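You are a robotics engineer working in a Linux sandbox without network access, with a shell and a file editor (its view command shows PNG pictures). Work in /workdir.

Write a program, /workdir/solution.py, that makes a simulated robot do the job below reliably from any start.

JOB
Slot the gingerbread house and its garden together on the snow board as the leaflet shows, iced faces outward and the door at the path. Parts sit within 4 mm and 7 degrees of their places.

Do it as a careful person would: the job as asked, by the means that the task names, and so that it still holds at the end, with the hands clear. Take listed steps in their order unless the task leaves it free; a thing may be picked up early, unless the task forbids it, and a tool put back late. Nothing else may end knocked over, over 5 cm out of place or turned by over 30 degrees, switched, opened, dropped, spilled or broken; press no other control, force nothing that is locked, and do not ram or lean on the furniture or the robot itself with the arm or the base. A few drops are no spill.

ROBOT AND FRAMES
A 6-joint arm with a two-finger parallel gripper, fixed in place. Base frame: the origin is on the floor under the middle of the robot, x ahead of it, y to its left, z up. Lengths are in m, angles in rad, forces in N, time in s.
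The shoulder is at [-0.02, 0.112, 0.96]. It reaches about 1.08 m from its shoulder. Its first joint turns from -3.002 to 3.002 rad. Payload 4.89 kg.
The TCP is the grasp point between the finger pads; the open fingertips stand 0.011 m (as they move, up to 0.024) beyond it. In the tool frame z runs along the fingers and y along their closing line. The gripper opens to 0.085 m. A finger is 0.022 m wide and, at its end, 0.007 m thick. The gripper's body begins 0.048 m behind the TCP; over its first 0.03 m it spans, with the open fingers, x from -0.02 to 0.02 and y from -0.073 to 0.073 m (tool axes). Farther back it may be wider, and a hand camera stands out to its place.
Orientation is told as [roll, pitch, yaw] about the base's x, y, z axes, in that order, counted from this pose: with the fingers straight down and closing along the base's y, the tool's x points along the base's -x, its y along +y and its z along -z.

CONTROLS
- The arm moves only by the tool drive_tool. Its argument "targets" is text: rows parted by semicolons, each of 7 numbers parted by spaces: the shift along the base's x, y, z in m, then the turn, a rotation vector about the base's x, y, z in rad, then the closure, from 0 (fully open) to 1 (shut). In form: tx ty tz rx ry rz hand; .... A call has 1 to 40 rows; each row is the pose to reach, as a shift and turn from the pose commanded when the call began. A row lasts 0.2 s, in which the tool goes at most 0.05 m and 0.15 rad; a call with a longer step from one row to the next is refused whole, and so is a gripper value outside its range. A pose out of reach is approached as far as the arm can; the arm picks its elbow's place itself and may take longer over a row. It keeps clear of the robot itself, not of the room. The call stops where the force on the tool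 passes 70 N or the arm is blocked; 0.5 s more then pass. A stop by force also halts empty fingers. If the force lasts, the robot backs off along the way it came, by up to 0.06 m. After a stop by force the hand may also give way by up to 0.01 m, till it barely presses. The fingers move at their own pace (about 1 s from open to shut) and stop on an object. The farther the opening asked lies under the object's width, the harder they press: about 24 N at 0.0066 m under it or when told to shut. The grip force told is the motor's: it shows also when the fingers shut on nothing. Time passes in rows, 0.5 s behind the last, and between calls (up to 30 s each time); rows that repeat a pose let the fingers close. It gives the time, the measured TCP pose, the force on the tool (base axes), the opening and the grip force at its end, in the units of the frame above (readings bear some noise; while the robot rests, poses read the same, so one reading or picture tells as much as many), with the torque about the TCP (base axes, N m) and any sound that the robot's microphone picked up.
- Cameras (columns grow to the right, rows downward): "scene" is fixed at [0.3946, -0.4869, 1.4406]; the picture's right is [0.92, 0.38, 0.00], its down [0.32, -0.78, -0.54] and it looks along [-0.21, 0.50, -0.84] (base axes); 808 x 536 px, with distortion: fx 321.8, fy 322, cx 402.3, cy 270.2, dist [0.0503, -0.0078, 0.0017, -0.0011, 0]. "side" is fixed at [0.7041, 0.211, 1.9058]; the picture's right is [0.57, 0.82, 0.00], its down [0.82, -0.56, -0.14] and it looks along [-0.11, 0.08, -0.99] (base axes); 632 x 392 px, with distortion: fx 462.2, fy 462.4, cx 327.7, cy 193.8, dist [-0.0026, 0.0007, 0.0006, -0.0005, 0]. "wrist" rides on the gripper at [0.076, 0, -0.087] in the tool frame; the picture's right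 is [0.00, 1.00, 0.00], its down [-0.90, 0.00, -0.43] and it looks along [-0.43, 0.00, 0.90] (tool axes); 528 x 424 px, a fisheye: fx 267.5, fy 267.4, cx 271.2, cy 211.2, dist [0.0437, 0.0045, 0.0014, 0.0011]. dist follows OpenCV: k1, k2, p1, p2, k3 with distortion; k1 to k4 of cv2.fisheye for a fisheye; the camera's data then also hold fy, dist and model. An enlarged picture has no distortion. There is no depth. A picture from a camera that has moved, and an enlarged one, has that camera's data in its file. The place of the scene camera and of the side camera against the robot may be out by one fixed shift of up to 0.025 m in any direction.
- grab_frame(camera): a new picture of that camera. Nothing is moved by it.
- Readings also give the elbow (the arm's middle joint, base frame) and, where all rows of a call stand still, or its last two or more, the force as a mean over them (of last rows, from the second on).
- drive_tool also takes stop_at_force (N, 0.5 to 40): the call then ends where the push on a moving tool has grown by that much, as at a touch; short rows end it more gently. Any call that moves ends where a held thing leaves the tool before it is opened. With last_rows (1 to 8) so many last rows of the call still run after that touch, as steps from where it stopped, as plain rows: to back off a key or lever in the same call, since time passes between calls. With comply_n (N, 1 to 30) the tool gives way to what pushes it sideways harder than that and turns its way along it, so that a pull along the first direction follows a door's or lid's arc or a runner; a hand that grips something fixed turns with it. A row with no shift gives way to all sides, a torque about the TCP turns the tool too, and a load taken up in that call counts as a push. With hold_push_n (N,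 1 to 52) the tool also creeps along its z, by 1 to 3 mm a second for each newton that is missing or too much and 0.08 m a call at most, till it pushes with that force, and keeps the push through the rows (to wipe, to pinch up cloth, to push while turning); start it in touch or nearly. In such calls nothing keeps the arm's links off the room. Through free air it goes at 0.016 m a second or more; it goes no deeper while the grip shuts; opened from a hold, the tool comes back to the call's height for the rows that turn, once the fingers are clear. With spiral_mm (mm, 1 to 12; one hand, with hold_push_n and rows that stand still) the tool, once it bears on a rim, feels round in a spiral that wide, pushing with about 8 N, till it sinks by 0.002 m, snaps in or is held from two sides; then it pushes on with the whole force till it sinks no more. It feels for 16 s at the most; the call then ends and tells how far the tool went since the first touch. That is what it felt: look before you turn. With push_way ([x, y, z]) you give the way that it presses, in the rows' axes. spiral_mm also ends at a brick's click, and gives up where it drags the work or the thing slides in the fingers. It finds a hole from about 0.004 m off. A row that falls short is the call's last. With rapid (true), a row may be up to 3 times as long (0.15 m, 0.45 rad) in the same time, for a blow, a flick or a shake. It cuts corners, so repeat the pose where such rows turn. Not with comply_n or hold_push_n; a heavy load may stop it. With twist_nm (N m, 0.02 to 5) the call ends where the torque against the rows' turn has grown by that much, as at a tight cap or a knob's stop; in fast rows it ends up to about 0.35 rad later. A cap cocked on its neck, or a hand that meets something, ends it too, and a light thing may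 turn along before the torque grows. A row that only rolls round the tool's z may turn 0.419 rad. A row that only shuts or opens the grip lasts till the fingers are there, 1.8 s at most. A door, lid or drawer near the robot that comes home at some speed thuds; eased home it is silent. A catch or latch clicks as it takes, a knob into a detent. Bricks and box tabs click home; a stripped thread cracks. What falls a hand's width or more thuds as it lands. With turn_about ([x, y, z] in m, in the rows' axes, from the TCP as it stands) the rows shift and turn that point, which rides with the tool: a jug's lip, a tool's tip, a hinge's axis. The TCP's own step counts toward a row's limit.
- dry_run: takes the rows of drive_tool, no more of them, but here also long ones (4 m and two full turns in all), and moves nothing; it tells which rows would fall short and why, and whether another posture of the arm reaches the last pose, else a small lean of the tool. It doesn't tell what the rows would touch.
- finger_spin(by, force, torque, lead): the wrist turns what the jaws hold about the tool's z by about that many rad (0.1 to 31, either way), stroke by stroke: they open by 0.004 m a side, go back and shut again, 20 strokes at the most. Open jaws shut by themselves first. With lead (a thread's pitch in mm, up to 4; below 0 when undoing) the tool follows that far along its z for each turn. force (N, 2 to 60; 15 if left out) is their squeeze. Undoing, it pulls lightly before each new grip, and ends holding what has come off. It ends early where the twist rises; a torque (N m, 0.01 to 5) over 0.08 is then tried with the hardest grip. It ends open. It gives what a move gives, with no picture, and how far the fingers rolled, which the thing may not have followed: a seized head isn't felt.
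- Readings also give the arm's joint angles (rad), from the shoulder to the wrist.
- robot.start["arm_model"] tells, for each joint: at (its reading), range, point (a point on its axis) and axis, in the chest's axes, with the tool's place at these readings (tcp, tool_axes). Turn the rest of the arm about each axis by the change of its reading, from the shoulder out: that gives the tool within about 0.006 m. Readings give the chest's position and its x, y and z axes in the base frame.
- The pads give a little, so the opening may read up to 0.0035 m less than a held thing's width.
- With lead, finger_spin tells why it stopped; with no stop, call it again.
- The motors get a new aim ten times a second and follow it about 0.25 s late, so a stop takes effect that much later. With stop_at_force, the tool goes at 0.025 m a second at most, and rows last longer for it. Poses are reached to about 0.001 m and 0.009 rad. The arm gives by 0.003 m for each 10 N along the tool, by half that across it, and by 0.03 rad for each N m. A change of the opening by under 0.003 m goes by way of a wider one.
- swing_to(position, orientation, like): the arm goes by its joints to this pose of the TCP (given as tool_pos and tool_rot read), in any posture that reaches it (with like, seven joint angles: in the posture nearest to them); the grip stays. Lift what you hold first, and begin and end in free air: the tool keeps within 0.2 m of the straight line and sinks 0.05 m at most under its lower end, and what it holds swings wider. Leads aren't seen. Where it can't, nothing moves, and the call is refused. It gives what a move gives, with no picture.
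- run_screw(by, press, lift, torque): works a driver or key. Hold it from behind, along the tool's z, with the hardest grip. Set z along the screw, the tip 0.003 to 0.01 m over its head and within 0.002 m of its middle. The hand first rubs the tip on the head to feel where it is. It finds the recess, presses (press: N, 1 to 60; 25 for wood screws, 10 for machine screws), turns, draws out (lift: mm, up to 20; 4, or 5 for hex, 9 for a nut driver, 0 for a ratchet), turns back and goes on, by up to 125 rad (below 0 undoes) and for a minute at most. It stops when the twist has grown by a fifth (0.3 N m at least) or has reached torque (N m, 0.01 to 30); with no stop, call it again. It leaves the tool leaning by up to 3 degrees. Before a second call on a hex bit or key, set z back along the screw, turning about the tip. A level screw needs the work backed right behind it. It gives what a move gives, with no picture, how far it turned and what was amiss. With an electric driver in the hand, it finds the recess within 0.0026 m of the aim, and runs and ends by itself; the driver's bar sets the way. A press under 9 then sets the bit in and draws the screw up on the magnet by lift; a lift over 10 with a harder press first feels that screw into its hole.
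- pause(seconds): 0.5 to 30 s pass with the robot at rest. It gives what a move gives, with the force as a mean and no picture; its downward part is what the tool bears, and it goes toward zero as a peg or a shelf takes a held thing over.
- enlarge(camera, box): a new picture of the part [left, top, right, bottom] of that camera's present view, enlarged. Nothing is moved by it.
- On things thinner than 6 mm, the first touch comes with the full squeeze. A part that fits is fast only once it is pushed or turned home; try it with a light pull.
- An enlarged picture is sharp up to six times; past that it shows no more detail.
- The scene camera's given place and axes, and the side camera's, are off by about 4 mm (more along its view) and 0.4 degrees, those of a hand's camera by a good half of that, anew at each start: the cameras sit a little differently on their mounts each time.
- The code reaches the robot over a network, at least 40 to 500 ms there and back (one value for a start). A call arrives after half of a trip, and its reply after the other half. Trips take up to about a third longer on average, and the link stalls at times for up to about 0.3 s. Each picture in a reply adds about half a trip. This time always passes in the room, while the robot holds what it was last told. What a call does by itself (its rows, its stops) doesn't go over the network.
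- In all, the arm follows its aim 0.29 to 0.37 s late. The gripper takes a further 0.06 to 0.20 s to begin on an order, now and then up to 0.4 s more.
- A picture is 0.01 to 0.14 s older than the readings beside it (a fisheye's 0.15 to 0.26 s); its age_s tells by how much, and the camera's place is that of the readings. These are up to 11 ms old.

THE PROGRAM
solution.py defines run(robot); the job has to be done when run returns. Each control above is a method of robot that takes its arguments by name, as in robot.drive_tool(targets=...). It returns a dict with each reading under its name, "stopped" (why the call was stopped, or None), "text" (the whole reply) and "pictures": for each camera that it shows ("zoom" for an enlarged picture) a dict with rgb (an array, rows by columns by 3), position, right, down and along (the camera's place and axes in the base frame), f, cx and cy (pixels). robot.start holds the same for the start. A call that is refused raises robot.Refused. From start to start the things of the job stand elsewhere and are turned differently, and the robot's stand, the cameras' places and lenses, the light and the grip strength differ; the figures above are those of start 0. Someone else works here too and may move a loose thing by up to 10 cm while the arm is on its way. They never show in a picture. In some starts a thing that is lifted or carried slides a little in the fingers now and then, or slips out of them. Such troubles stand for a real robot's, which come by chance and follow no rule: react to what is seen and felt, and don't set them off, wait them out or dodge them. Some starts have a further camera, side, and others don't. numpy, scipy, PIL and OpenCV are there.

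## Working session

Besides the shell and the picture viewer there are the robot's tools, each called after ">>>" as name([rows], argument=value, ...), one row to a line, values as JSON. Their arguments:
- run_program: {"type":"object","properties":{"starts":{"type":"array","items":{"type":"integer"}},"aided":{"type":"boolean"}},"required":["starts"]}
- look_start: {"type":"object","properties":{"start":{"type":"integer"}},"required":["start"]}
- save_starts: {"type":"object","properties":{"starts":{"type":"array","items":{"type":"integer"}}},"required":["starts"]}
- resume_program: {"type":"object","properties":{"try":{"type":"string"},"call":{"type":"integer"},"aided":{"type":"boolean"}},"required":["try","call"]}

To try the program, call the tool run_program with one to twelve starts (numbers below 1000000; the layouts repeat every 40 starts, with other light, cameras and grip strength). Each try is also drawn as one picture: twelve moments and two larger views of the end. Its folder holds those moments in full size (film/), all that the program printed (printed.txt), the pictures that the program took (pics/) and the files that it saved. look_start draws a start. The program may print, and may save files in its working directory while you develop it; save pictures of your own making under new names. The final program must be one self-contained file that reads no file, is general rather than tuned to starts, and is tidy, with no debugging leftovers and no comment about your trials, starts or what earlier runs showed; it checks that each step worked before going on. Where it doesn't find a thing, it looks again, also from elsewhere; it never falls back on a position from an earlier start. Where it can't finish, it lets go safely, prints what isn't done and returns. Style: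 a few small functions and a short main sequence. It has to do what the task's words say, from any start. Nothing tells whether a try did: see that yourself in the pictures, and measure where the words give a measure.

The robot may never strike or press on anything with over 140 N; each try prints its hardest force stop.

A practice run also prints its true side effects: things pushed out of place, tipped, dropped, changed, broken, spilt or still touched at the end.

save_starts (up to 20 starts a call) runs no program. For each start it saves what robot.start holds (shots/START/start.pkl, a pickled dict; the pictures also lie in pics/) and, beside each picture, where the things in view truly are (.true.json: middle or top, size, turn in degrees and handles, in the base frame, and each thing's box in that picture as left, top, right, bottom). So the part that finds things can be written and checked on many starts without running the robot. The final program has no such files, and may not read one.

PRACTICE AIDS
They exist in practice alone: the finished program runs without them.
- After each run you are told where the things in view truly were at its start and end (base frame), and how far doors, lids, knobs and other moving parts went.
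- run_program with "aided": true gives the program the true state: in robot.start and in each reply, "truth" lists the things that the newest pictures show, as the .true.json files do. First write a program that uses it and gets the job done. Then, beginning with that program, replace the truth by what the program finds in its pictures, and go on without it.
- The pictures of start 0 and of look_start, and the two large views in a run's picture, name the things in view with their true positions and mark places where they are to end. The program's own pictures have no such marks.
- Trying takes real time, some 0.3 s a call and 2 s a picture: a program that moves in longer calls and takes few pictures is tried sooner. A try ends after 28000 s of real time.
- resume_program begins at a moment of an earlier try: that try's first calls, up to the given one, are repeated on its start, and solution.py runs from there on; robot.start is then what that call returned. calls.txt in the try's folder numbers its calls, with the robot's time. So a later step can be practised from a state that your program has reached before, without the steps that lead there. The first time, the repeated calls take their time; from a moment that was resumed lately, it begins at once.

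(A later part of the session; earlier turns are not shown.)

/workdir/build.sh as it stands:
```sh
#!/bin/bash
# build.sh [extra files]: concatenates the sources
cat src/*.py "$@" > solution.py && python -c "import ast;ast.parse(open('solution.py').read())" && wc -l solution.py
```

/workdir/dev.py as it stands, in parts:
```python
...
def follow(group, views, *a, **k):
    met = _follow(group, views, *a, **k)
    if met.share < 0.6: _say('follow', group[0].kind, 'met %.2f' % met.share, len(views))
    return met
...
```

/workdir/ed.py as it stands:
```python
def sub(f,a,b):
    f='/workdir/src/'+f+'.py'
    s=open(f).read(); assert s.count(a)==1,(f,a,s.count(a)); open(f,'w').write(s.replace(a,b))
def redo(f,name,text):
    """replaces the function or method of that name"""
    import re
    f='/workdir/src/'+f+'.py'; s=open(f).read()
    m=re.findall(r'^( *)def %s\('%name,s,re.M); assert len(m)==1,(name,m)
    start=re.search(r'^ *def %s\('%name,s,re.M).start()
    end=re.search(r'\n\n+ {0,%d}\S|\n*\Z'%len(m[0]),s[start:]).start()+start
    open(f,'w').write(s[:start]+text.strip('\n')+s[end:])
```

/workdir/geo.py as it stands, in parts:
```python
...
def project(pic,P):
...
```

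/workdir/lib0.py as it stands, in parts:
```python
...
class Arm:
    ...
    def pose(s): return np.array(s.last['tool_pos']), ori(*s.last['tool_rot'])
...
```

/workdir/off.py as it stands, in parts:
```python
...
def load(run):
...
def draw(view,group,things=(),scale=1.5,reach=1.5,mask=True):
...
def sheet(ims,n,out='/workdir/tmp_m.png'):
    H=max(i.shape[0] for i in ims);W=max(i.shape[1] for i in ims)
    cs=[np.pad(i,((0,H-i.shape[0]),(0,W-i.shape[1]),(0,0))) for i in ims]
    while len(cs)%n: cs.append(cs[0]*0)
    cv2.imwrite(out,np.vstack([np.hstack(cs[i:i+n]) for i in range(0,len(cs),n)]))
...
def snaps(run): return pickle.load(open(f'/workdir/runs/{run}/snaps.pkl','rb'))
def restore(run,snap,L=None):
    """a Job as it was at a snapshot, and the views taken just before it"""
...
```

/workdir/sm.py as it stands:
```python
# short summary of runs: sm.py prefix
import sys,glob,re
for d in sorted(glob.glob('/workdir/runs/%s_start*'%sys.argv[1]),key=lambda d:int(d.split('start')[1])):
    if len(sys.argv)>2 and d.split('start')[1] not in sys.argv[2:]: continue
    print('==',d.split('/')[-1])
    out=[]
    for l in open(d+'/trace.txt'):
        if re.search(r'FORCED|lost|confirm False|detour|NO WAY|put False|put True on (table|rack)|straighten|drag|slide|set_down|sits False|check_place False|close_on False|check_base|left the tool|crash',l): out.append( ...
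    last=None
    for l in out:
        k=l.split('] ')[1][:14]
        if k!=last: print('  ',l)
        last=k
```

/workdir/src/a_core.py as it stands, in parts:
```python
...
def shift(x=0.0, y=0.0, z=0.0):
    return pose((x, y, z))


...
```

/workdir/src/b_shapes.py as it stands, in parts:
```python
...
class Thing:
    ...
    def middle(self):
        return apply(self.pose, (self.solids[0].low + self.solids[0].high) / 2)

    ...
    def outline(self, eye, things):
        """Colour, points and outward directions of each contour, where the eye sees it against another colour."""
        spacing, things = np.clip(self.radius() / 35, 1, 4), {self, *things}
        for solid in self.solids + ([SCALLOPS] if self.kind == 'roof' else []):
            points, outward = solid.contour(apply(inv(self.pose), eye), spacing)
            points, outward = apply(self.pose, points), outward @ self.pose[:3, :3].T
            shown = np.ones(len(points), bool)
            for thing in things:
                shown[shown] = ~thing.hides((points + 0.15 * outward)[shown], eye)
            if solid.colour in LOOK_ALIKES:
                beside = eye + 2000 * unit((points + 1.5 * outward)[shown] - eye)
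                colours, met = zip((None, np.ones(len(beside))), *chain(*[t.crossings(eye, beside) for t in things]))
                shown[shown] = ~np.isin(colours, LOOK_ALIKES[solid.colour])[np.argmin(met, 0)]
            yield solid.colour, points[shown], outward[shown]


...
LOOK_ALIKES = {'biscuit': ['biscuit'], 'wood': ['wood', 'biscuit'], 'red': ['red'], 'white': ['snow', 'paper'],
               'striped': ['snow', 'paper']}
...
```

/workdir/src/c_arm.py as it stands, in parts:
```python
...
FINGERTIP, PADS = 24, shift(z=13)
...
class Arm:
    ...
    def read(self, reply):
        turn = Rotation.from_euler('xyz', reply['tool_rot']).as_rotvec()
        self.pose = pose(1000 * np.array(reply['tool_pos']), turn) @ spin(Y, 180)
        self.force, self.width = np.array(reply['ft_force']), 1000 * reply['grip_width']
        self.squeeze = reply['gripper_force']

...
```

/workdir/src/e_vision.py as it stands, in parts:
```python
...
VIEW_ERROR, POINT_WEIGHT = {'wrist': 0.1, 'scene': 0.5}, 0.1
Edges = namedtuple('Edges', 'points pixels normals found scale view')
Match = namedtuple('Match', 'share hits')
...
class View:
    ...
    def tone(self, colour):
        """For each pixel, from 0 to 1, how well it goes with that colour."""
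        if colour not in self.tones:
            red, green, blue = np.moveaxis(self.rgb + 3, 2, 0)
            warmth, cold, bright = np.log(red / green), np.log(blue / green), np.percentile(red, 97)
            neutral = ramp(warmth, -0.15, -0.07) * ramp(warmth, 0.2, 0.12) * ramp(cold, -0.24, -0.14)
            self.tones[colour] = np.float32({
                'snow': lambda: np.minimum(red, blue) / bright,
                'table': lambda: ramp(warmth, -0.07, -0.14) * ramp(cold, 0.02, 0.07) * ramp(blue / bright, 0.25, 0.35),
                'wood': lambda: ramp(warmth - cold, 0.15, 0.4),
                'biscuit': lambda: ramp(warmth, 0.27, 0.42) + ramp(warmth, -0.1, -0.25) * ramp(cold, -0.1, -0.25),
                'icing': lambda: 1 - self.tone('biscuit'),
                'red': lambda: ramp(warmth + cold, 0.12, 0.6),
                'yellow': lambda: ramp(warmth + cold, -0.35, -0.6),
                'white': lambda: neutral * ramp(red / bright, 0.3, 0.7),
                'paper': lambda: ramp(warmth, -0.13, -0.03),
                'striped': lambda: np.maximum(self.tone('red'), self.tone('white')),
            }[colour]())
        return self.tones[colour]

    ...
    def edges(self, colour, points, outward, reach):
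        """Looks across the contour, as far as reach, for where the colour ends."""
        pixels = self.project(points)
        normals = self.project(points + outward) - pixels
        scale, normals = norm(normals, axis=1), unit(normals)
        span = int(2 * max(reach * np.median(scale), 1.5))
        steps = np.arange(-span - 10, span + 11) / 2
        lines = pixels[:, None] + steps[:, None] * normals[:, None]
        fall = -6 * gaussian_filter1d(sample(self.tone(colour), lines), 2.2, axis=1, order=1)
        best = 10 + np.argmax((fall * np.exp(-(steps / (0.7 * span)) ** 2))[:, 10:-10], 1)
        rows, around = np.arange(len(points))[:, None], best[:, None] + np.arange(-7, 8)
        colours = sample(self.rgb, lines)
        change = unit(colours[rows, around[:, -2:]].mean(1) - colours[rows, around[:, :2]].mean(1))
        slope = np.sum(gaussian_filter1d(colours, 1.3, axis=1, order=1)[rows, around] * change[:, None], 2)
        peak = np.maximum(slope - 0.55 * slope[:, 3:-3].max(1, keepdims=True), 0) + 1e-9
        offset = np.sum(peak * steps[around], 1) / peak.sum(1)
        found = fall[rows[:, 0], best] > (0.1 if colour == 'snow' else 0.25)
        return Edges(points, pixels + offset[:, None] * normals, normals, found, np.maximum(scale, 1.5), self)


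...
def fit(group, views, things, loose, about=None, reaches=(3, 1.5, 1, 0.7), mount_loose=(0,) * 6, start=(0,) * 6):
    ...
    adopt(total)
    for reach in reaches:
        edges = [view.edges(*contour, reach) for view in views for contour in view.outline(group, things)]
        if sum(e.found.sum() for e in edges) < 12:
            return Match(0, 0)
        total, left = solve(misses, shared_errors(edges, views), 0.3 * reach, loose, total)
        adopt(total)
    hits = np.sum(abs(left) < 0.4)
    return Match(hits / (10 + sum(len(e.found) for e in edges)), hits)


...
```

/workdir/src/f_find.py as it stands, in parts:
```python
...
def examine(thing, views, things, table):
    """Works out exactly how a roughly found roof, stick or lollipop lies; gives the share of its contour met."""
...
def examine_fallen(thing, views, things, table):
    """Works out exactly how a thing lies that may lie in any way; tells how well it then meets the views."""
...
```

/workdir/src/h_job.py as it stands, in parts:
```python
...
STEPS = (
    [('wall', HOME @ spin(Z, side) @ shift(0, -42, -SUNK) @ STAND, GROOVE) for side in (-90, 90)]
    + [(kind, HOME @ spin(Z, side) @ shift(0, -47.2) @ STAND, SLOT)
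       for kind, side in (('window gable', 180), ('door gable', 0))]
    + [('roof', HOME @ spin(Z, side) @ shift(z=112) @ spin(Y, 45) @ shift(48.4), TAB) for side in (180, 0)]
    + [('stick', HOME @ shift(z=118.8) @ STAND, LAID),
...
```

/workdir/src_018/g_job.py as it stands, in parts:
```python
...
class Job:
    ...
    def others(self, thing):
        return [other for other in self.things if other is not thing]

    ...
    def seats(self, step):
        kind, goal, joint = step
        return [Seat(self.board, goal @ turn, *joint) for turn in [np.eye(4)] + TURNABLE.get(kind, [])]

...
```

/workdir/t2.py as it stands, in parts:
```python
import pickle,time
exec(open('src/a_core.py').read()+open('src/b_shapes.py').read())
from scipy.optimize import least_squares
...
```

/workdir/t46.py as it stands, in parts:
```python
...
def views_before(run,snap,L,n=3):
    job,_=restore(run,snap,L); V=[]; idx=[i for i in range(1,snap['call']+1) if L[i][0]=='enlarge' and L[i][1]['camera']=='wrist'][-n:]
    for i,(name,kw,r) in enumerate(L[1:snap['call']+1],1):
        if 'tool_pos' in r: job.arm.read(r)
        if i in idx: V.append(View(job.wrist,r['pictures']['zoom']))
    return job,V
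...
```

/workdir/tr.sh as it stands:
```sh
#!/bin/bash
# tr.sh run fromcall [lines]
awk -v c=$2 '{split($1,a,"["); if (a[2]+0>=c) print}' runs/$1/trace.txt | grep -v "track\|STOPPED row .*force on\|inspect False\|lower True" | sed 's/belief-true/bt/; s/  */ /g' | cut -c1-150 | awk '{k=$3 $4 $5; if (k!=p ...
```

```bash
cd /workdir; cat > t50.py <<'EOF'
exec(open('t46.py').read().split("if __name__")[0])
run='037_start104'; L=load(run); S=snaps(run)
s=[s for s in S if s['label']=='lost' and s['call']==339][0]
job,V=views_before(run,s,L); t=job.things[-1]
s2=[s for s in S if s['label']=='check_place' and s['call']==342][0]
job2,V2=restore(run,s2,L)
def crop(v,t,things):
    im=draw(v,[t],things,scale=1.5,mask=False); c=np.int32(v.project(t.middle())*1.5)
    return cv2.getRectSubPix(im,(520,520),(float(c[0]),float(c[1])))
if __name__=='__main__':
    sheet([crop(v,t,job.others(t)) for v in V+V2],2)
EOF
python t50.py
```

```text
(no output)
```

View /workdir/tmp_m.png

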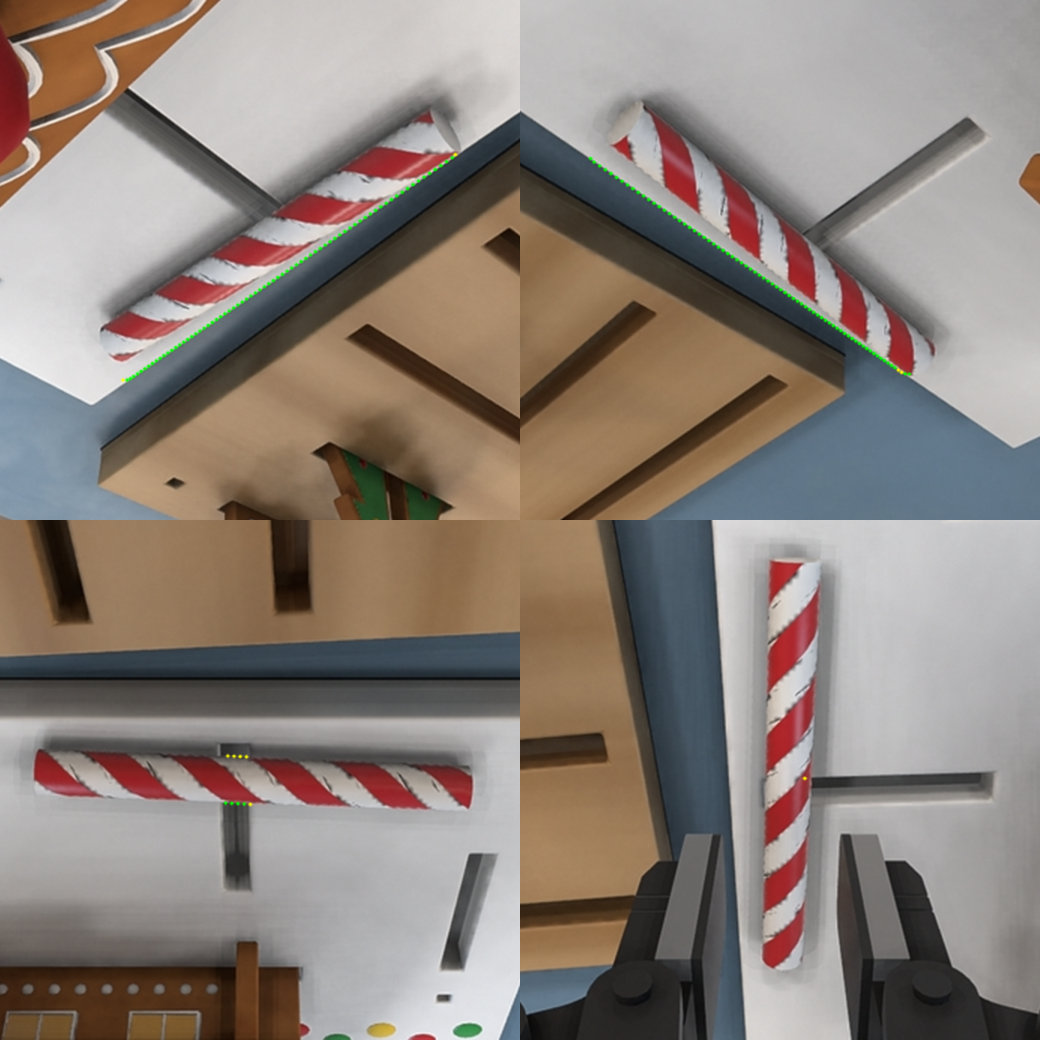

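```bash
cd /workdir; cat > t51.py <<'EOF'
exec(open('t46.py').read().split("if __name__")[0])
def truth(L,call,name):
    T=[r['truth'] for n,k,r in L[:call+1] if r.get('truth')][-1]; T=T['things'] if isinstance(T,dict) else T
    T=[x for x in T if name in x['name']]; return 1000*np.array(T[0]['centre']) if T else np.full(3,np.nan)
run='037_start104'; L=load(run); S=snaps(run)
for s in [s for s in S if s['label']=='lost' and s['call'] in (339,361,559)]:
    job,V=views_before(run,s,L); t=job.things[-1]
    m=examine_fallen(t,V,job.others(t),job.table); print('fallen',np.round(m,2),t.middle()-truth(L,s['call'],'stick'),t.pose[:3,2])
    s2=[x for x in S if x['label']=='check_place' and x['call']>s['call']][0]; job2,V2=restore(run,s2,L)
    print('   place %.2f'%examine(t,V2,job.things,job.table),t.middle()-truth(L,s['call'],'stick'))
for run in ('037_start99','037_start100','037_start101','037_start102','037_start103'):
    L=load(run); S=snaps(run); out=[]
    for s in S:
        if s['label']=='check_hold' and s['things'][s['held']][0]=='stick':
            job,V=restore(run,s,L); t=job.held; t.pose=t.pose@shift(.3,.3,1.5)
            m=follow([t],V,job.things,V[0].tool@PADS,np.array([.6,.15,.6,.1,.5,.1]),[(6,0,14,1.5,25,1.5)]); out.append('%.2f %s'%(m.share,(t.middle()-truth(L,s['call'],'stick')).round(1)))
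    s=[s for s in S if s['label']=='do'][6]; job,V=views_before(run,s,L,2); t=[t for t in job.things if t.kind=='stick'][0]; t.pose=job.seats(STEPS[6])[0].pose
    m=follow([t],V,job.things,t.pose,(1,1,2,1,1,.01),[(1,1,14,0,0,0)]); out.append('INSPECT %.2f %s'%(m.share,(t.middle()-truth(L,s['call'],'stick')).round(1)))
    print(run[9:],' | '.join(out))
EOF
python t51.py; python - <<'EOF'
exec(open('ed.py').read())
sub('b_shapes',"""                shown[shown] = ~np.isin(colours, LOOK_ALIKES[solid.colour])[np.argmin(met, 0)]
""","""                blends = np.isin(colours, LOOK_ALIKES[solid.colour])[np.argmin(met, 0)]
                if solid.colour == 'striped':
                    yield 'red stripes', points[shown][blends], outward[shown][blends]
                shown[shown] = ~blends
""")
sub('e_vision',"""                'striped': lambda""","""                'red stripes': lambda: self.tone('red'),
                'striped': lambda""")
sub('e_vision',"'points pixels normals found scale view'","'points pixels normals found due scale view'")
sub('e_vision',"""        return Edges(points, pixels + offset[:, None] * normals, normals, found, np.maximum(scale, 1.5), self)""",
"""        due = len(points) / (2 if colour == 'red stripes' else 1)
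        return Edges(points, pixels + offset[:, None] * normals, normals, found, due, np.maximum(scale, 1.5), self)""")
sub('e_vision',"sum(len(e.found) for e in edges)","sum(e.due for e in edges)")
EOF
echo NEW; python t51.py
```

```text
fallen [  0.88 148.  ] [-2.02 -1.52  2.85] [-1.    0.04  0.05]
   place 0.00 [-2.02 -1.52  2.85]
fallen [  0.89 150.  ] [-2.93 -1.86  2.59] [-1.    0.04  0.05]
   place 0.00 [-2.93 -1.86  2.59]
fallen [  0.89 150.  ] [-4.7  -1.31  3.29] [ 1.   -0.05 -0.06]
   place 0.00 [-4.7  -1.31  3.29]
99 0.74 [-0.7 -0.5  0.8] | 0.72 [ 0.2 -0.3  1.2] | 0.77 [0.1 0.3 0.4] | INSPECT 0.83 [-0.3 -0.5  0.1]
100 0.75 [ 0.3 -0.1  1.1] | 0.78 [0.5 0.4 0.6] | 0.72 [0.7 0.5 0.1] | INSPECT 0.74 [1.  0.4 1.3]
101 0.74 [-0.3 -0.5  1.2] | 0.77 [-0.  -0.4  0.9] | 0.77 [-0.1 -0.3  0.8] | INSPECT 0.80 [-0.5 -0.  -0.1]
102 0.65 [ 0.8 -0.2  0.3] | 0.73 [-0.2 -0.2  0.5] | 0.76 [ 0.2 -0.5  1.1] | INSPECT 0.69 [0.4 0.2 1. ]
103 0.73 [0.4 0.3 1.3] | 0.70 [-0.4 -0.5 -0.9] | 0.80 [-0.3 -0.7  0.3] | INSPECT 0.76 [-0.1  0.1  0.3]
NEW
fallen [  0.71 238.  ] [ 1.03 -1.98  2.17] [-1.    0.02  0.03]
   place 0.79 [ 1.06 -0.31  1.42]
fallen [  0.71 239.  ] [ 0.66 -2.11  2.18] [-1.    0.02  0.03]
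   place 0.79 [ 1.27 -0.22  1.39]
fallen [  0.71 237.  ] [ 0.94 -2.05  2.22] [ 1.   -0.02 -0.03]
   place 0.81 [ 1.09 -0.42  1.29]
99 0.73 [-0.7 -0.5  0.8] | 0.74 [ 0.2 -0.3  1.1] | 0.78 [0.  0.3 0.3] | INSPECT 0.82 [-0.3 -0.5  0.2]
100 0.72 [ 0.3 -0.1  1.1] | 0.78 [0.5 0.4 0.6] | 0.72 [0.7 0.4 0.3] | INSPECT 0.73 [1.  0.4 1.3]
101 0.74 [-0.3 -0.5  1.2] | 0.78 [ 0.1 -0.4  0.9] | 0.79 [-0.1 -0.3  0.9] | INSPECT 0.80 [-0.5 -0.  -0. ]
102 0.65 [ 0.8 -0.2  0.3] | 0.78 [-0.1 -0.2  0.6] | 0.78 [ 0.2 -0.5  1.1] | INSPECT 0.71 [0.4 0.2 0.8]
103 0.70 [0.5 0.5 1.3] | 0.71 [-0.7 -0.5  0.2] | 0.82 [-0.3 -0.7  0.3] | INSPECT 0.76 [-0.2  0.1  0.4]
```

```bash
cd /workdir; sed -i "s/^_FORCE, _FORCE_COUNT, _EARLY = .*/_FORCE, _FORCE_COUNT, _EARLY = [], 4, 0.15/" dev.py; python mkres.py 037_start104 339
```

```text
2008 solution.py
direct 339 done 6
```

>>> resume_program(try="037_start104", call=339, aided=true)

```text
start 104: the program ran to its end; ended at 737 s after 31 calls; force stops 0; side effects: none; picture: runs/038_start104/film.png
truly, at the start (base frame, m): gingerbread side wall middle [0.789, 0.573, 0.782], turned -96.0 degrees; gingerbread door gable middle [0.839, 0.567, 0.801], turned -96.0 degrees; gingerbread roof panel middle [0.748, 0.798, 0.752], turned 28.0 degrees; gingerbread fence middle [0.689, 0.583, 0.767], turned -96.0 degrees; forked fir half middle [0.739, 0.578, 0.783], turned -96.0 degrees; red lollipop middle [0.617, 0.529, 0.746], turned -133.0 degrees; gingerbread side wall middle [0.72, 0.065, 0.782], turned -87.0 degrees; gingerbread window gable middle [0.769, 0.068, 0.801], turned -87.0 degrees; gingerbread roof panel middle [0.761, -0.146, 0.752], turned -139.0 degrees; gingerbread fence middle [0.62, 0.059, 0.767],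 turned -87.0 degrees; pointed fir half middle [0.67, 0.062, 0.785], turned -87.0 degrees; red lollipop middle [0.563, 0.316, 0.746], turned 169.0 degrees; peppermint stick middle [0.631, -0.1, 0.754], turned 11.0 degrees; wooden rest middle [0.631, -0.1, 0.747], turned 11.0 degrees; biscuit rack middle [0.695, 0.064, 0.748], turned -87.0 degrees
truly, at the end (base frame, m): gingerbread side wall middle [0.773, 0.364, 0.782], turned -180.0 degrees; gingerbread door gable middle [0.727, 0.321, 0.812], turned -90.0 degrees; gingerbread roof panel middle [0.774, 0.365, 0.841], turned 90.0 degrees; gingerbread fence middle [0.689, 0.583, 0.767], turned -96.0 degrees; forked fir half middle [0.739, 0.578, 0.783], turned -96.0 degrees; red lollipop middle [0.617, 0.529, 0.746], turned -133.0 degrees; gingerbread side wall middle [0.774, 0.28, 0.782], turned 0.0 degrees; gingerbread window gable middle [0.82, 0.321, 0.812], turned 90.0 degrees; gingerbread roof panel middle [0.773, 0.278, 0.841], turned -90.0 degrees; gingerbread fence middle [0.62, 0.059, 0.767], turned -87.0 degrees; pointed fir half middle [0.67, 0.062, 0.785], turned -87.0 degrees; red lollipop middle [0.563, 0.316, 0.746], turned 169.0 degrees; peppermint stick middle [0.775, 0.321, 0.874], turned -90.0 degrees; grooved snow board middle [0.74, 0.3, 0.748], turned -90.0 degrees; leaflet middle [1.048, 0.21, 0.873], turned -79.0 degrees; biscuit rack middle [0.695, 0.064, 0.748], turned -87.0 degrees
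Stopped, because enough.
Not done: forked fir, pointed fir, lollipop, lollipop, fence, fence
```

```bash
cd /workdir; sed -i "s/^_FORCE, _FORCE_COUNT, _EARLY = .*/_FORCE, _FORCE_COUNT, _EARLY = ['stick', 'lollipop', 'roof', 'pointed fir', 'forked fir'], 5, 0.0/" dev.py; ./build.sh dev.py; cp -r src src_039
```

```text
1972 solution.py
```

>>> run_program(starts=[105,106,107,108,109,110], aided=true)

```text
start 105: the program ran to its end; ended at 1406 s after 708 calls; force stops 0; side effects: none; picture: runs/039_start105/film.png
truly, at the start (base frame, m): gingerbread side wall middle [0.735, 0.442, 0.782], turned -95.0 degrees; gingerbread door gable middle [0.784, 0.437, 0.801], turned -95.0 degrees; gingerbread roof panel middle [0.736, 0.629, 0.752], turned 42.0 degrees; gingerbread fence middle [0.635, 0.451, 0.767], turned -95.0 degrees; forked fir half middle [0.685, 0.447, 0.783], turned -95.0 degrees; red lollipop middle [0.686, -0.011, 0.746], turned 134.0 degrees; gingerbread side wall middle [0.867, -0.046, 0.782], turned -93.0 degrees; gingerbread window gable middle [0.917, -0.049, 0.801], turned -93.0 degrees; gingerbread roof panel middle [0.982, -0.192, 0.752], turned 94.0 degrees; gingerbread fence middle [0.767, -0.04, 0.767], turned -93.0 degrees; pointed fir half middle [0.817, -0.043, 0.785], turned -93.0 degrees; red lollipop middle [0.63, 0.198, 0.746], turned -4.0 degrees; peppermint stick middle [0.663, -0.15, 0.754], turned -32.0 degrees; wooden rest middle [0.663, -0.15, 0.747], turned -32.0 degrees; biscuit rack middle [0.842, -0.044, 0.748], turned -93.0 degrees
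truly, at the end (base frame, m): gingerbread side wall middle [0.824, 0.264, 0.782], turned 180.0 degrees; gingerbread door gable middle [0.776, 0.222, 0.812], turned -90.0 degrees; gingerbread roof panel middle [0.824, 0.266, 0.841], turned 90.0 degrees; gingerbread fence middle [0.708, 0.296, 0.767], turned -90.0 degrees; forked fir half middle [0.78, 0.103, 0.783], turned -90.0 degrees; red lollipop middle [0.709, 0.195, 0.772], turned 135.0 degrees; gingerbread side wall middle [0.824, 0.18, 0.782], turned 0.0 degrees; gingerbread window gable middle [0.871, 0.222, 0.812], turned 90.0 degrees; gingerbread roof panel middle [0.825, 0.178, 0.841], turned -90.0 degrees; gingerbread fence middle [0.708, 0.148, 0.767], turned -90.0 degrees; pointed fir half middle [0.781, 0.103, 0.796], turned 0.0 degrees; red lollipop middle [0.709, 0.247, 0.773], turned 95.0 degrees; peppermint stick middle [0.824, 0.222, 0.874], turned -90.0 degrees; grooved snow board middle [0.79, 0.2, 0.748], turned -90.0 degrees; biscuit rack middle [0.842, -0.045, 0.748], turned -93.0 degrees; wooden rest middle [0.663, -0.15, 0.747], turned -32.0 degrees

start 106: the program ran to its end; ended at 1286 s after 656 calls; force stops 0; side effects: none; picture: runs/039_start106/film.png
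truly, at the start (base frame, m): gingerbread side wall middle [0.526, 0.525, 0.782], turned -97.0 degrees; gingerbread door gable middle [0.576, 0.519, 0.801], turned -97.0 degrees; gingerbread roof panel middle [0.569, 0.722, 0.752], turned 109.0 degrees; gingerbread fence middle [0.427, 0.537, 0.767], turned -97.0 degrees; forked fir half middle [0.477, 0.531, 0.783], turned -97.0 degrees; red lollipop middle [0.702, 0.441, 0.746], turned -49.0 degrees; gingerbread side wall middle [0.656, -0.03, 0.782], turned -93.0 degrees; gingerbread window gable middle [0.706, -0.032, 0.801], turned -93.0 degrees; gingerbread roof panel middle [0.651, -0.24, 0.752], turned -142.0 degrees; gingerbread fence middle [0.556, -0.025, 0.767], turned -93.0 degrees; pointed fir half middle [0.606, -0.027, 0.785], turned -93.0 degrees; red lollipop middle [0.465, -0.238, 0.746], turned 16.0 degrees; peppermint stick middle [0.539, -0.18, 0.754], turned -4.0 degrees; biscuit rack middle [0.502, 0.528, 0.748], turned -97.0 degrees; grooved snow board middle [0.59, 0.25, 0.748], turned -90.0 degrees
truly, at the end (base frame, m): gingerbread side wall middle [0.624, 0.314, 0.782], turned -180.0 degrees; gingerbread door gable middle [0.578, 0.272, 0.812], turned -90.0 degrees; gingerbread roof panel middle [0.624, 0.315, 0.841], turned 90.0 degrees; gingerbread fence middle [0.508, 0.348, 0.767], turned -90.0 degrees; forked fir half middle [0.58, 0.154, 0.783], turned -90.0 degrees; red lollipop middle [0.508, 0.298, 0.772], turned -161.0 degrees; gingerbread side wall middle [0.625, 0.23, 0.782], turned 0.0 degrees; gingerbread window gable middle [0.672, 0.271, 0.812], turned 90.0 degrees; gingerbread roof panel middle [0.624, 0.228, 0.841], turned -90.0 degrees; gingerbread fence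 middle [0.508, 0.198, 0.767], turned -90.0 degrees; pointed fir half middle [0.58, 0.153, 0.796], turned 0.0 degrees; red lollipop middle [0.509, 0.245, 0.772], turned 59.0 degrees; peppermint stick middle [0.625, 0.272, 0.874], turned -90.0 degrees; grooved snow board middle [0.59, 0.25, 0.748], turned -90.0 degrees; biscuit rack middle [0.631, -0.028, 0.748], turned -93.0 degrees; biscuit rack middle [0.502, 0.528, 0.748], turned -97.0 degrees

start 107: the program ran to its end; ended at 1412 s after 776 calls; force stops 0; side effects: none; picture: runs/039_start107/film.png
truly, at the start (base frame, m): gingerbread side wall middle [0.744, 0.503, 0.782], turned -86.0 degrees; gingerbread door gable middle [0.794, 0.507, 0.801], turned -86.0 degrees; gingerbread roof panel middle [0.836, 0.719, 0.752], turned 123.0 degrees; gingerbread fence middle [0.644, 0.495, 0.767], turned -86.0 degrees; forked fir half middle [0.694, 0.499, 0.783], turned -86.0 degrees; red lollipop middle [0.71, 0.706, 0.746], turned 0.0 degrees; gingerbread side wall middle [0.723, 0.005, 0.782], turned -93.0 degrees; gingerbread window gable middle [0.773, 0.002, 0.801], turned -93.0 degrees; gingerbread roof panel middle [0.82, -0.208, 0.752], turned 133.0 degrees; gingerbread fence middle [0.623, 0.011, 0.767], turned -93.0 degrees; pointed fir half middle [0.673, 0.008, 0.785], turned -93.0 degrees; red lollipop middle [0.534, 0.13, 0.746], turned 42.0 degrees; peppermint stick middle [0.625, -0.19, 0.754], turned 21.0 degrees; biscuit rack middle [0.698, 0.006, 0.748], turned -93.0 degrees; grooved snow board middle [0.69, 0.25, 0.748], turned -90.0 degrees; wooden rest middle [0.625, -0.19, 0.747], turned 21.0 degrees
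truly, at the end (base frame, m): gingerbread side wall middle [0.724, 0.314, 0.782], turned 180.0 degrees; gingerbread door gable middle [0.677, 0.271, 0.812], turned -90.0 degrees; gingerbread roof panel middle [0.723, 0.315, 0.841], turned 90.0 degrees; gingerbread fence middle [0.608, 0.348, 0.767], turned -90.0 degrees; forked fir half middle [0.679, 0.154, 0.784], turned 90.0 degrees; red lollipop middle [0.608, 0.3, 0.772], turned -170.0 degrees; gingerbread side wall middle [0.724, 0.23, 0.782], turned 0.0 degrees; gingerbread window gable middle [0.771, 0.272, 0.812], turned 90.0 degrees; gingerbread roof panel middle [0.725, 0.228, 0.841], turned -90.0 degrees; gingerbread fence middle [0.608, 0.197, 0.767], turned -90.0 degrees; pointed fir half middle [0.679, 0.153, 0.796], turned 180.0 degrees; red lollipop middle [0.609, 0.245, 0.772], turned 60.0 degrees; peppermint stick middle [0.723, 0.271, 0.874], turned -90.0 degrees; grooved snow board middle [0.69, 0.25, 0.748], turned -90.0 degrees; biscuit rack middle [0.698, 0.006, 0.748], turned -93.0 degrees; leaflet middle [0.976, 0.162, 0.873], turned -91.0 degrees

start 108: the program ran to its end; ended at 1748 s after 777 calls; force stops 0; side effects: none; picture: runs/039_start108/film.png
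truly, at the start (base frame, m): gingerbread side wall middle [0.663, 0.54, 0.782], turned -90.0 degrees; gingerbread door gable middle [0.713, 0.54, 0.801], turned -90.0 degrees; gingerbread roof panel middle [0.711, 0.784, 0.752], turned -152.0 degrees; gingerbread fence middle [0.563, 0.54, 0.767], turned -90.0 degrees; forked fir half middle [0.613, 0.54, 0.783], turned -90.0 degrees; red lollipop middle [0.656, 0.679, 0.746], turned 59.0 degrees; gingerbread side wall middle [0.689, 0.067, 0.782], turned -88.0 degrees; gingerbread window gable middle [0.739, 0.069, 0.801], turned -88.0 degrees; gingerbread roof panel middle [0.804, -0.13, 0.752], turned 33.0 degrees; gingerbread fence middle [0.589, 0.064, 0.767], turned -88.0 degrees; pointed fir half middle [0.639, 0.066, 0.785], turned -88.0 degrees; red lollipop middle [0.535, 0.388, 0.746], turned 161.0 degrees; peppermint stick middle [0.645, -0.092, 0.754], turned 23.0 degrees; biscuit rack middle [0.664, 0.067, 0.748], turned -88.0 degrees; wooden rest middle [0.645, -0.092, 0.747], turned 22.0 degrees; grooved snow board middle [0.69, 0.3, 0.748], turned -90.0 degrees
truly, at the end (base frame, m): gingerbread side wall middle [0.724, 0.364, 0.782], turned -180.0 degrees; gingerbread door gable middle [0.677, 0.321, 0.812], turned -90.0 degrees; gingerbread roof panel middle [0.724, 0.365, 0.841], turned 90.0 degrees; gingerbread fence middle [0.608, 0.397, 0.767], turned -90.0 degrees; forked fir half middle [0.679, 0.204, 0.784], turned -90.0 degrees; red lollipop middle [0.608, 0.348, 0.772], turned 99.0 degrees; gingerbread side wall middle [0.724, 0.28, 0.782], turned 0.0 degrees; gingerbread window gable middle [0.771, 0.321, 0.812], turned 90.0 degrees; gingerbread roof panel middle [0.724, 0.278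, 0.841], turned -90.0 degrees; gingerbread fence middle [0.608, 0.247, 0.767], turned -90.0 degrees; pointed fir half middle [0.679, 0.204, 0.796], turned -180.0 degrees; red lollipop middle [0.607, 0.297, 0.773], turned 164.0 degrees; peppermint stick middle [0.724, 0.321, 0.874], turned 90.0 degrees; grooved snow board middle [0.69, 0.3, 0.748], turned -90.0 degrees; biscuit rack middle [0.664, 0.067, 0.748], turned -88.0 degrees; biscuit rack middle [0.638, 0.54, 0.748], turned -90.0 degrees

start 109: the program ran to its end; ended at 430 s after 223 calls; force stops 0; side effects: none; picture: runs/039_start109/film.png
truly, at the start (base frame, m): gingerbread side wall middle [0.858, 0.437, 0.782], turned -74.0 degrees; gingerbread door gable middle [0.906, 0.45, 0.801], turned -74.0 degrees; gingerbread roof panel middle [0.897, 0.633, 0.752], turned 154.0 degrees; gingerbread fence middle [0.762, 0.409, 0.767], turned -74.0 degrees; forked fir half middle [0.81, 0.423, 0.783], turned -74.0 degrees; red lollipop middle [0.618, 0.089, 0.746], turned -84.0 degrees; gingerbread side wall middle [0.854, -0.12, 0.782], turned -98.0 degrees; gingerbread window gable middle [0.903, -0.127, 0.801], turned -98.0 degrees; gingerbread roof panel middle [0.902, -0.303, 0.752], turned 0.0 degrees; gingerbread fence middle [0.755, -0.106, 0.767], turned -98.0 degrees; pointed fir half middle [0.804, -0.113, 0.785], turned -98.0 degrees; red lollipop middle [0.632, -0.138, 0.746], turned 53.0 degrees; peppermint stick middle [0.642, -0.241, 0.754], turned -14.0 degrees; grooved snow board middle [0.79, 0.15, 0.748], turned -90.0 degrees; wooden rest middle [0.642, -0.241, 0.747], turned -15.0 degrees; biscuit rack middle [0.829, -0.117, 0.748], turned -98.0 degrees
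truly, at the end (base frame, m): gingerbread side wall middle [0.824, 0.214, 0.782], turned 180.0 degrees; gingerbread door gable middle [0.777, 0.171, 0.812], turned -91.0 degrees; gingerbread roof panel middle [0.769, 0.33, 0.752], turned -108.0 degrees; gingerbread fence middle [0.767, 0.419, 0.767], turned -78.0 degrees; forked fir half middle [0.816, 0.429, 0.783], turned -78.0 degrees; red lollipop middle [0.618, 0.089, 0.746], turned -84.0 degrees; gingerbread side wall middle [0.823, 0.13, 0.782], turned 0.0 degrees; gingerbread window gable middle [0.871, 0.171, 0.812], turned 90.0 degrees; gingerbread roof panel middle [0.902, -0.303, 0.752], turned 0.0 degrees; gingerbread fence middle [0.755, -0.106, 0.767], turned -98.0 degrees; pointed fir half middle [0.804, -0.113, 0.785], turned -98.0 degrees; red lollipop middle [0.632, -0.138, 0.746], turned 53.0 degrees; peppermint stick middle [0.642, -0.241, 0.754], turned -14.0 degrees; biscuit rack middle [0.84, 0.435, 0.748], turned -79.0 degrees; grooved snow board middle [0.79, 0.15, 0.748], turned -90.0 degrees
Stopped, because the roof cannot be taken where it is.
Not done: roof, roof, stick, forked fir, pointed fir, lollipop, lollipop, fence, fence

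start 110: the program ran to its end; ended at 1304 s after 661 calls; force stops 0; side effects: none; picture: runs/039_start110/film.png
truly, at the start (base frame, m): gingerbread side wall middle [0.779, 0.419, 0.782], turned -99.0 degrees; gingerbread door gable middle [0.828, 0.412, 0.801], turned -99.0 degrees; gingerbread roof panel middle [0.648, 0.635, 0.752], turned -45.0 degrees; gingerbread fence middle [0.68, 0.434, 0.767], turned -99.0 degrees; forked fir half middle [0.729, 0.427, 0.783], turned -99.0 degrees; red lollipop middle [0.594, 0.119, 0.746], turned 174.0 degrees; gingerbread side wall middle [0.699, -0.081, 0.782], turned -89.0 degrees; gingerbread window gable middle [0.749, -0.079, 0.801], turned -89.0 degrees; gingerbread roof panel middle [0.825, -0.291, 0.752], turned -95.0 degrees; gingerbread fence middle [0.599, -0.083, 0.767], turned -89.0 degrees; pointed fir half middle [0.649, -0.082, 0.785], turned -89.0 degrees; red lollipop middle [0.832, -0.108, 0.746], turned -99.0 degrees; peppermint stick middle [0.631, -0.285, 0.754], turned -30.0 degrees; wooden rest middle [0.631, -0.285, 0.747], turned -30.0 degrees; biscuit rack middle [0.674, -0.081, 0.748], turned -89.0 degrees
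truly, at the end (base frame, m): gingerbread side wall middle [0.774, 0.214, 0.782], turned 180.0 degrees; gingerbread door gable middle [0.727, 0.172, 0.812], turned -90.0 degrees; gingerbread roof panel middle [0.775, 0.216, 0.841], turned 90.0 degrees; gingerbread fence middle [0.658, 0.247, 0.767], turned -90.0 degrees; forked fir half middle [0.73, 0.053, 0.783], turned -90.0 degrees; red lollipop middle [0.658, 0.198, 0.772], turned -77.0 degrees; gingerbread side wall middle [0.774, 0.13, 0.782], turned 0.0 degrees; gingerbread window gable middle [0.821, 0.172, 0.812], turned 90.0 degrees; gingerbread roof panel middle [0.774, 0.128, 0.841], turned -90.0 degrees; gingerbread fence middle [0.658, 0.098, 0.767], turned -90.0 degrees; pointed fir half middle [0.73, 0.052, 0.796], turned 0.0 degrees; red lollipop middle [0.658, 0.146, 0.772], turned 86.0 degrees; peppermint stick middle [0.774, 0.172, 0.874], turned -90.0 degrees; grooved snow board middle [0.74, 0.15, 0.748], turned -90.0 degrees; biscuit rack middle [0.674, -0.081, 0.748], turned -89.0 degrees; leaflet middle [1.034, 0.032, 0.873], turned -102.0 degrees
```

```bash
cd /workdir && ls && cat build.sh && wc -l src/*.py && python sm.py 039 109 | tail -40
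```

```text
build.sh
cal0.npy
dev.py
e1.py
ed.py
feas.py
geo.py
grid.py
icing.pkl
lib0.py
mkres.py
mont.py
o1.txt
o2.txt
o_res.py
off.py
pics
probe1.py
probe2.py
probe3.py
probe4.py
probe5.py
runs
shots
show.py
sm.py
solution.py
src
src_018
src_021
src_024
src_029
src_034
src_039
start0
t1.py
t10.py
t11.py
t12.py
t13.py
t14.py
t15.py
t16.py
t17.py
t18.py
t19.py
t2.py
t20.py
t21.py
t22.py
t23.py
t24.py
t25.py
t26.py
t27.py
t28.py
t29.py
t3.py
t30.py
t31.py
t32.py
t33.py
t34.py
t35.py
t36.py
t37.py
t38.py
t39.py
t4.py
t40.py
t41.py
t42.py
t43.py
t44.py
t45.py
t46.py
t47.py
t48.py
t49.py
t5.py
t50.py
t51.py
t6.py
t7.py
t8.py
t9.py
tab.py
tmp_m.png
tmp_n.png
tr.sh
v1.py
v2.py
v3.py
v4.py
#!/bin/bash
# build.sh [extra files]: concatenates the sources
cat src/*.py "$@" > solution.py && python -c "import ast;ast.parse(open('solution.py').read())" && wc -l solution.py
   83 src/a_core.py
  235 src/b_shapes.py
  141 src/c_arm.py
  197 src/d_plan.py
  293 src/e_vision.py
  199 src/f_find.py
  234 src/g_scout.py
  451 src/h_job.py
 1833 total
== 039_start109
   [126 t224] detour door gable [905.8 450.6 800.7] yaw -74.0: NONE cpu 0.0
   [152 t274] put True on rack
   [158 t286] check_base moved [-3.03  8.07 -0.  ] [-0.    0.   -4.61]
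   [202 t376] held thing FORCED DROP roof [814.3 246.8 916.4]
   [222 t427] lost found roof [769.7 330.1 760.9] yaw 71.6 z-axis [-0.    0.01 -1.  ] y-axis [ 0.95 -0.32 -0.  ] belief-true [0.7 0.1 0.4] tilt 180 cpu 14
   [222 t427] detour roof [769.7 330.1 760.9] yaw 71.6: NONE cpu 0.0
   [222 t427] slide held thing False moved [0. 0. 0.]
```

```bash
cd /workdir && ./tr.sh 039_start109 170 | cut -c1-220 | tail -70; ls runs* 2>/dev/null | tail -20
```

```text
[170 t309] follow door gable met 0.56 2
[170 t309] check_hold met 0.56 moved [ 20.17 -15.54 -3.15] [ 1.7 0.83 11.19] w 7.3 sq 11.8 bt [ 1.4 1.4 -0.3] tilt 11
[174 t317] follow door gable met 0.39 2
[174 t317] check_hold met 0.39 moved [-0.27 0.09 0.01] [-0. -0.03 -0.08] w 7.3 sq 11.7 bt [-1.5 0.5 -0.9] tilt 1
[180 t329] follow door gable met 0.29 2
[180 t329] check_hold met 0.29 moved [-0.37 0.04 0.26] [-0.07 -0.07 -0.17] w 7.3 sq 11.4 bt [ 0.6 0.6 -0.2] tilt 1
[180 t329] sits True [-0.34 1.16 -0.58] [-0.02 -0.25 0. ] bt [ 0.6 0.6 -0.2] tilt 1
[182 t333] put True on board
[188 t345] sits True [-0.54 0.7 0.1 ] [ 0.13 -0.87 -0.1 ] bt [-0.2 -0.3 0.3] tilt 0
[188 t345] inspect True
[188 t345] do DONE door gable cpu 11
[188 t345] direct roof [898.1 633.4 743.2] yaw 153.8: lean 45>60 cpu 0.2
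[192 t358] check_place True moved [ 0.87 -0.26 -0.05] [ 0.06 -0.01 -0.29] bt [ 0.4 1. -0.3] tilt 0
[196 t364] close_on True width 18.6 squeeze 12.6 force [ 1. -0.2 0.1]
[197 t366] showing_pose from hover [70. 60.] cpu 0.4
[200 t370] check_hold met 0.65 moved [0.45 0.06 0.25] [-0.16 -0.52 0.07] w 18.6 sq 12.3 bt [ 0.6 0.3 -0.9] tilt 45
[202 t376] held thing FORCED DROP roof [814.3 246.8 916.4]
[222 t427] confirm True roof [769.7 330.1 760.9] yaw 71.6 bt [0.7 0.1 0.4] tilt 180
[222 t427] lost found roof [769.7 330.1 760.9] yaw 71.6 z-axis [-0. 0.01 -1. ] y-axis [ 0.95 -0.32 -0. ] bt [0.7 0.1 0.4] tilt 180 cpu 14
[222 t427] detour roof [769.7 330.1 760.9] yaw 71.6: NONE cpu 0.0
[222 t427] detour roof [769.7 330.1 760.9] yaw 71.6: NONE cpu 0.0
[222 t427] slide held thing False moved [0. 0. 0.]
036_start91
036_start92
036_start93
036_start94
036_start95
036_start97
036_start98
037_start100
037_start101
037_start102
037_start103
037_start104
037_start99
038_start104
039_start105
039_start106
039_start107
039_start108
039_start109
039_start110
```

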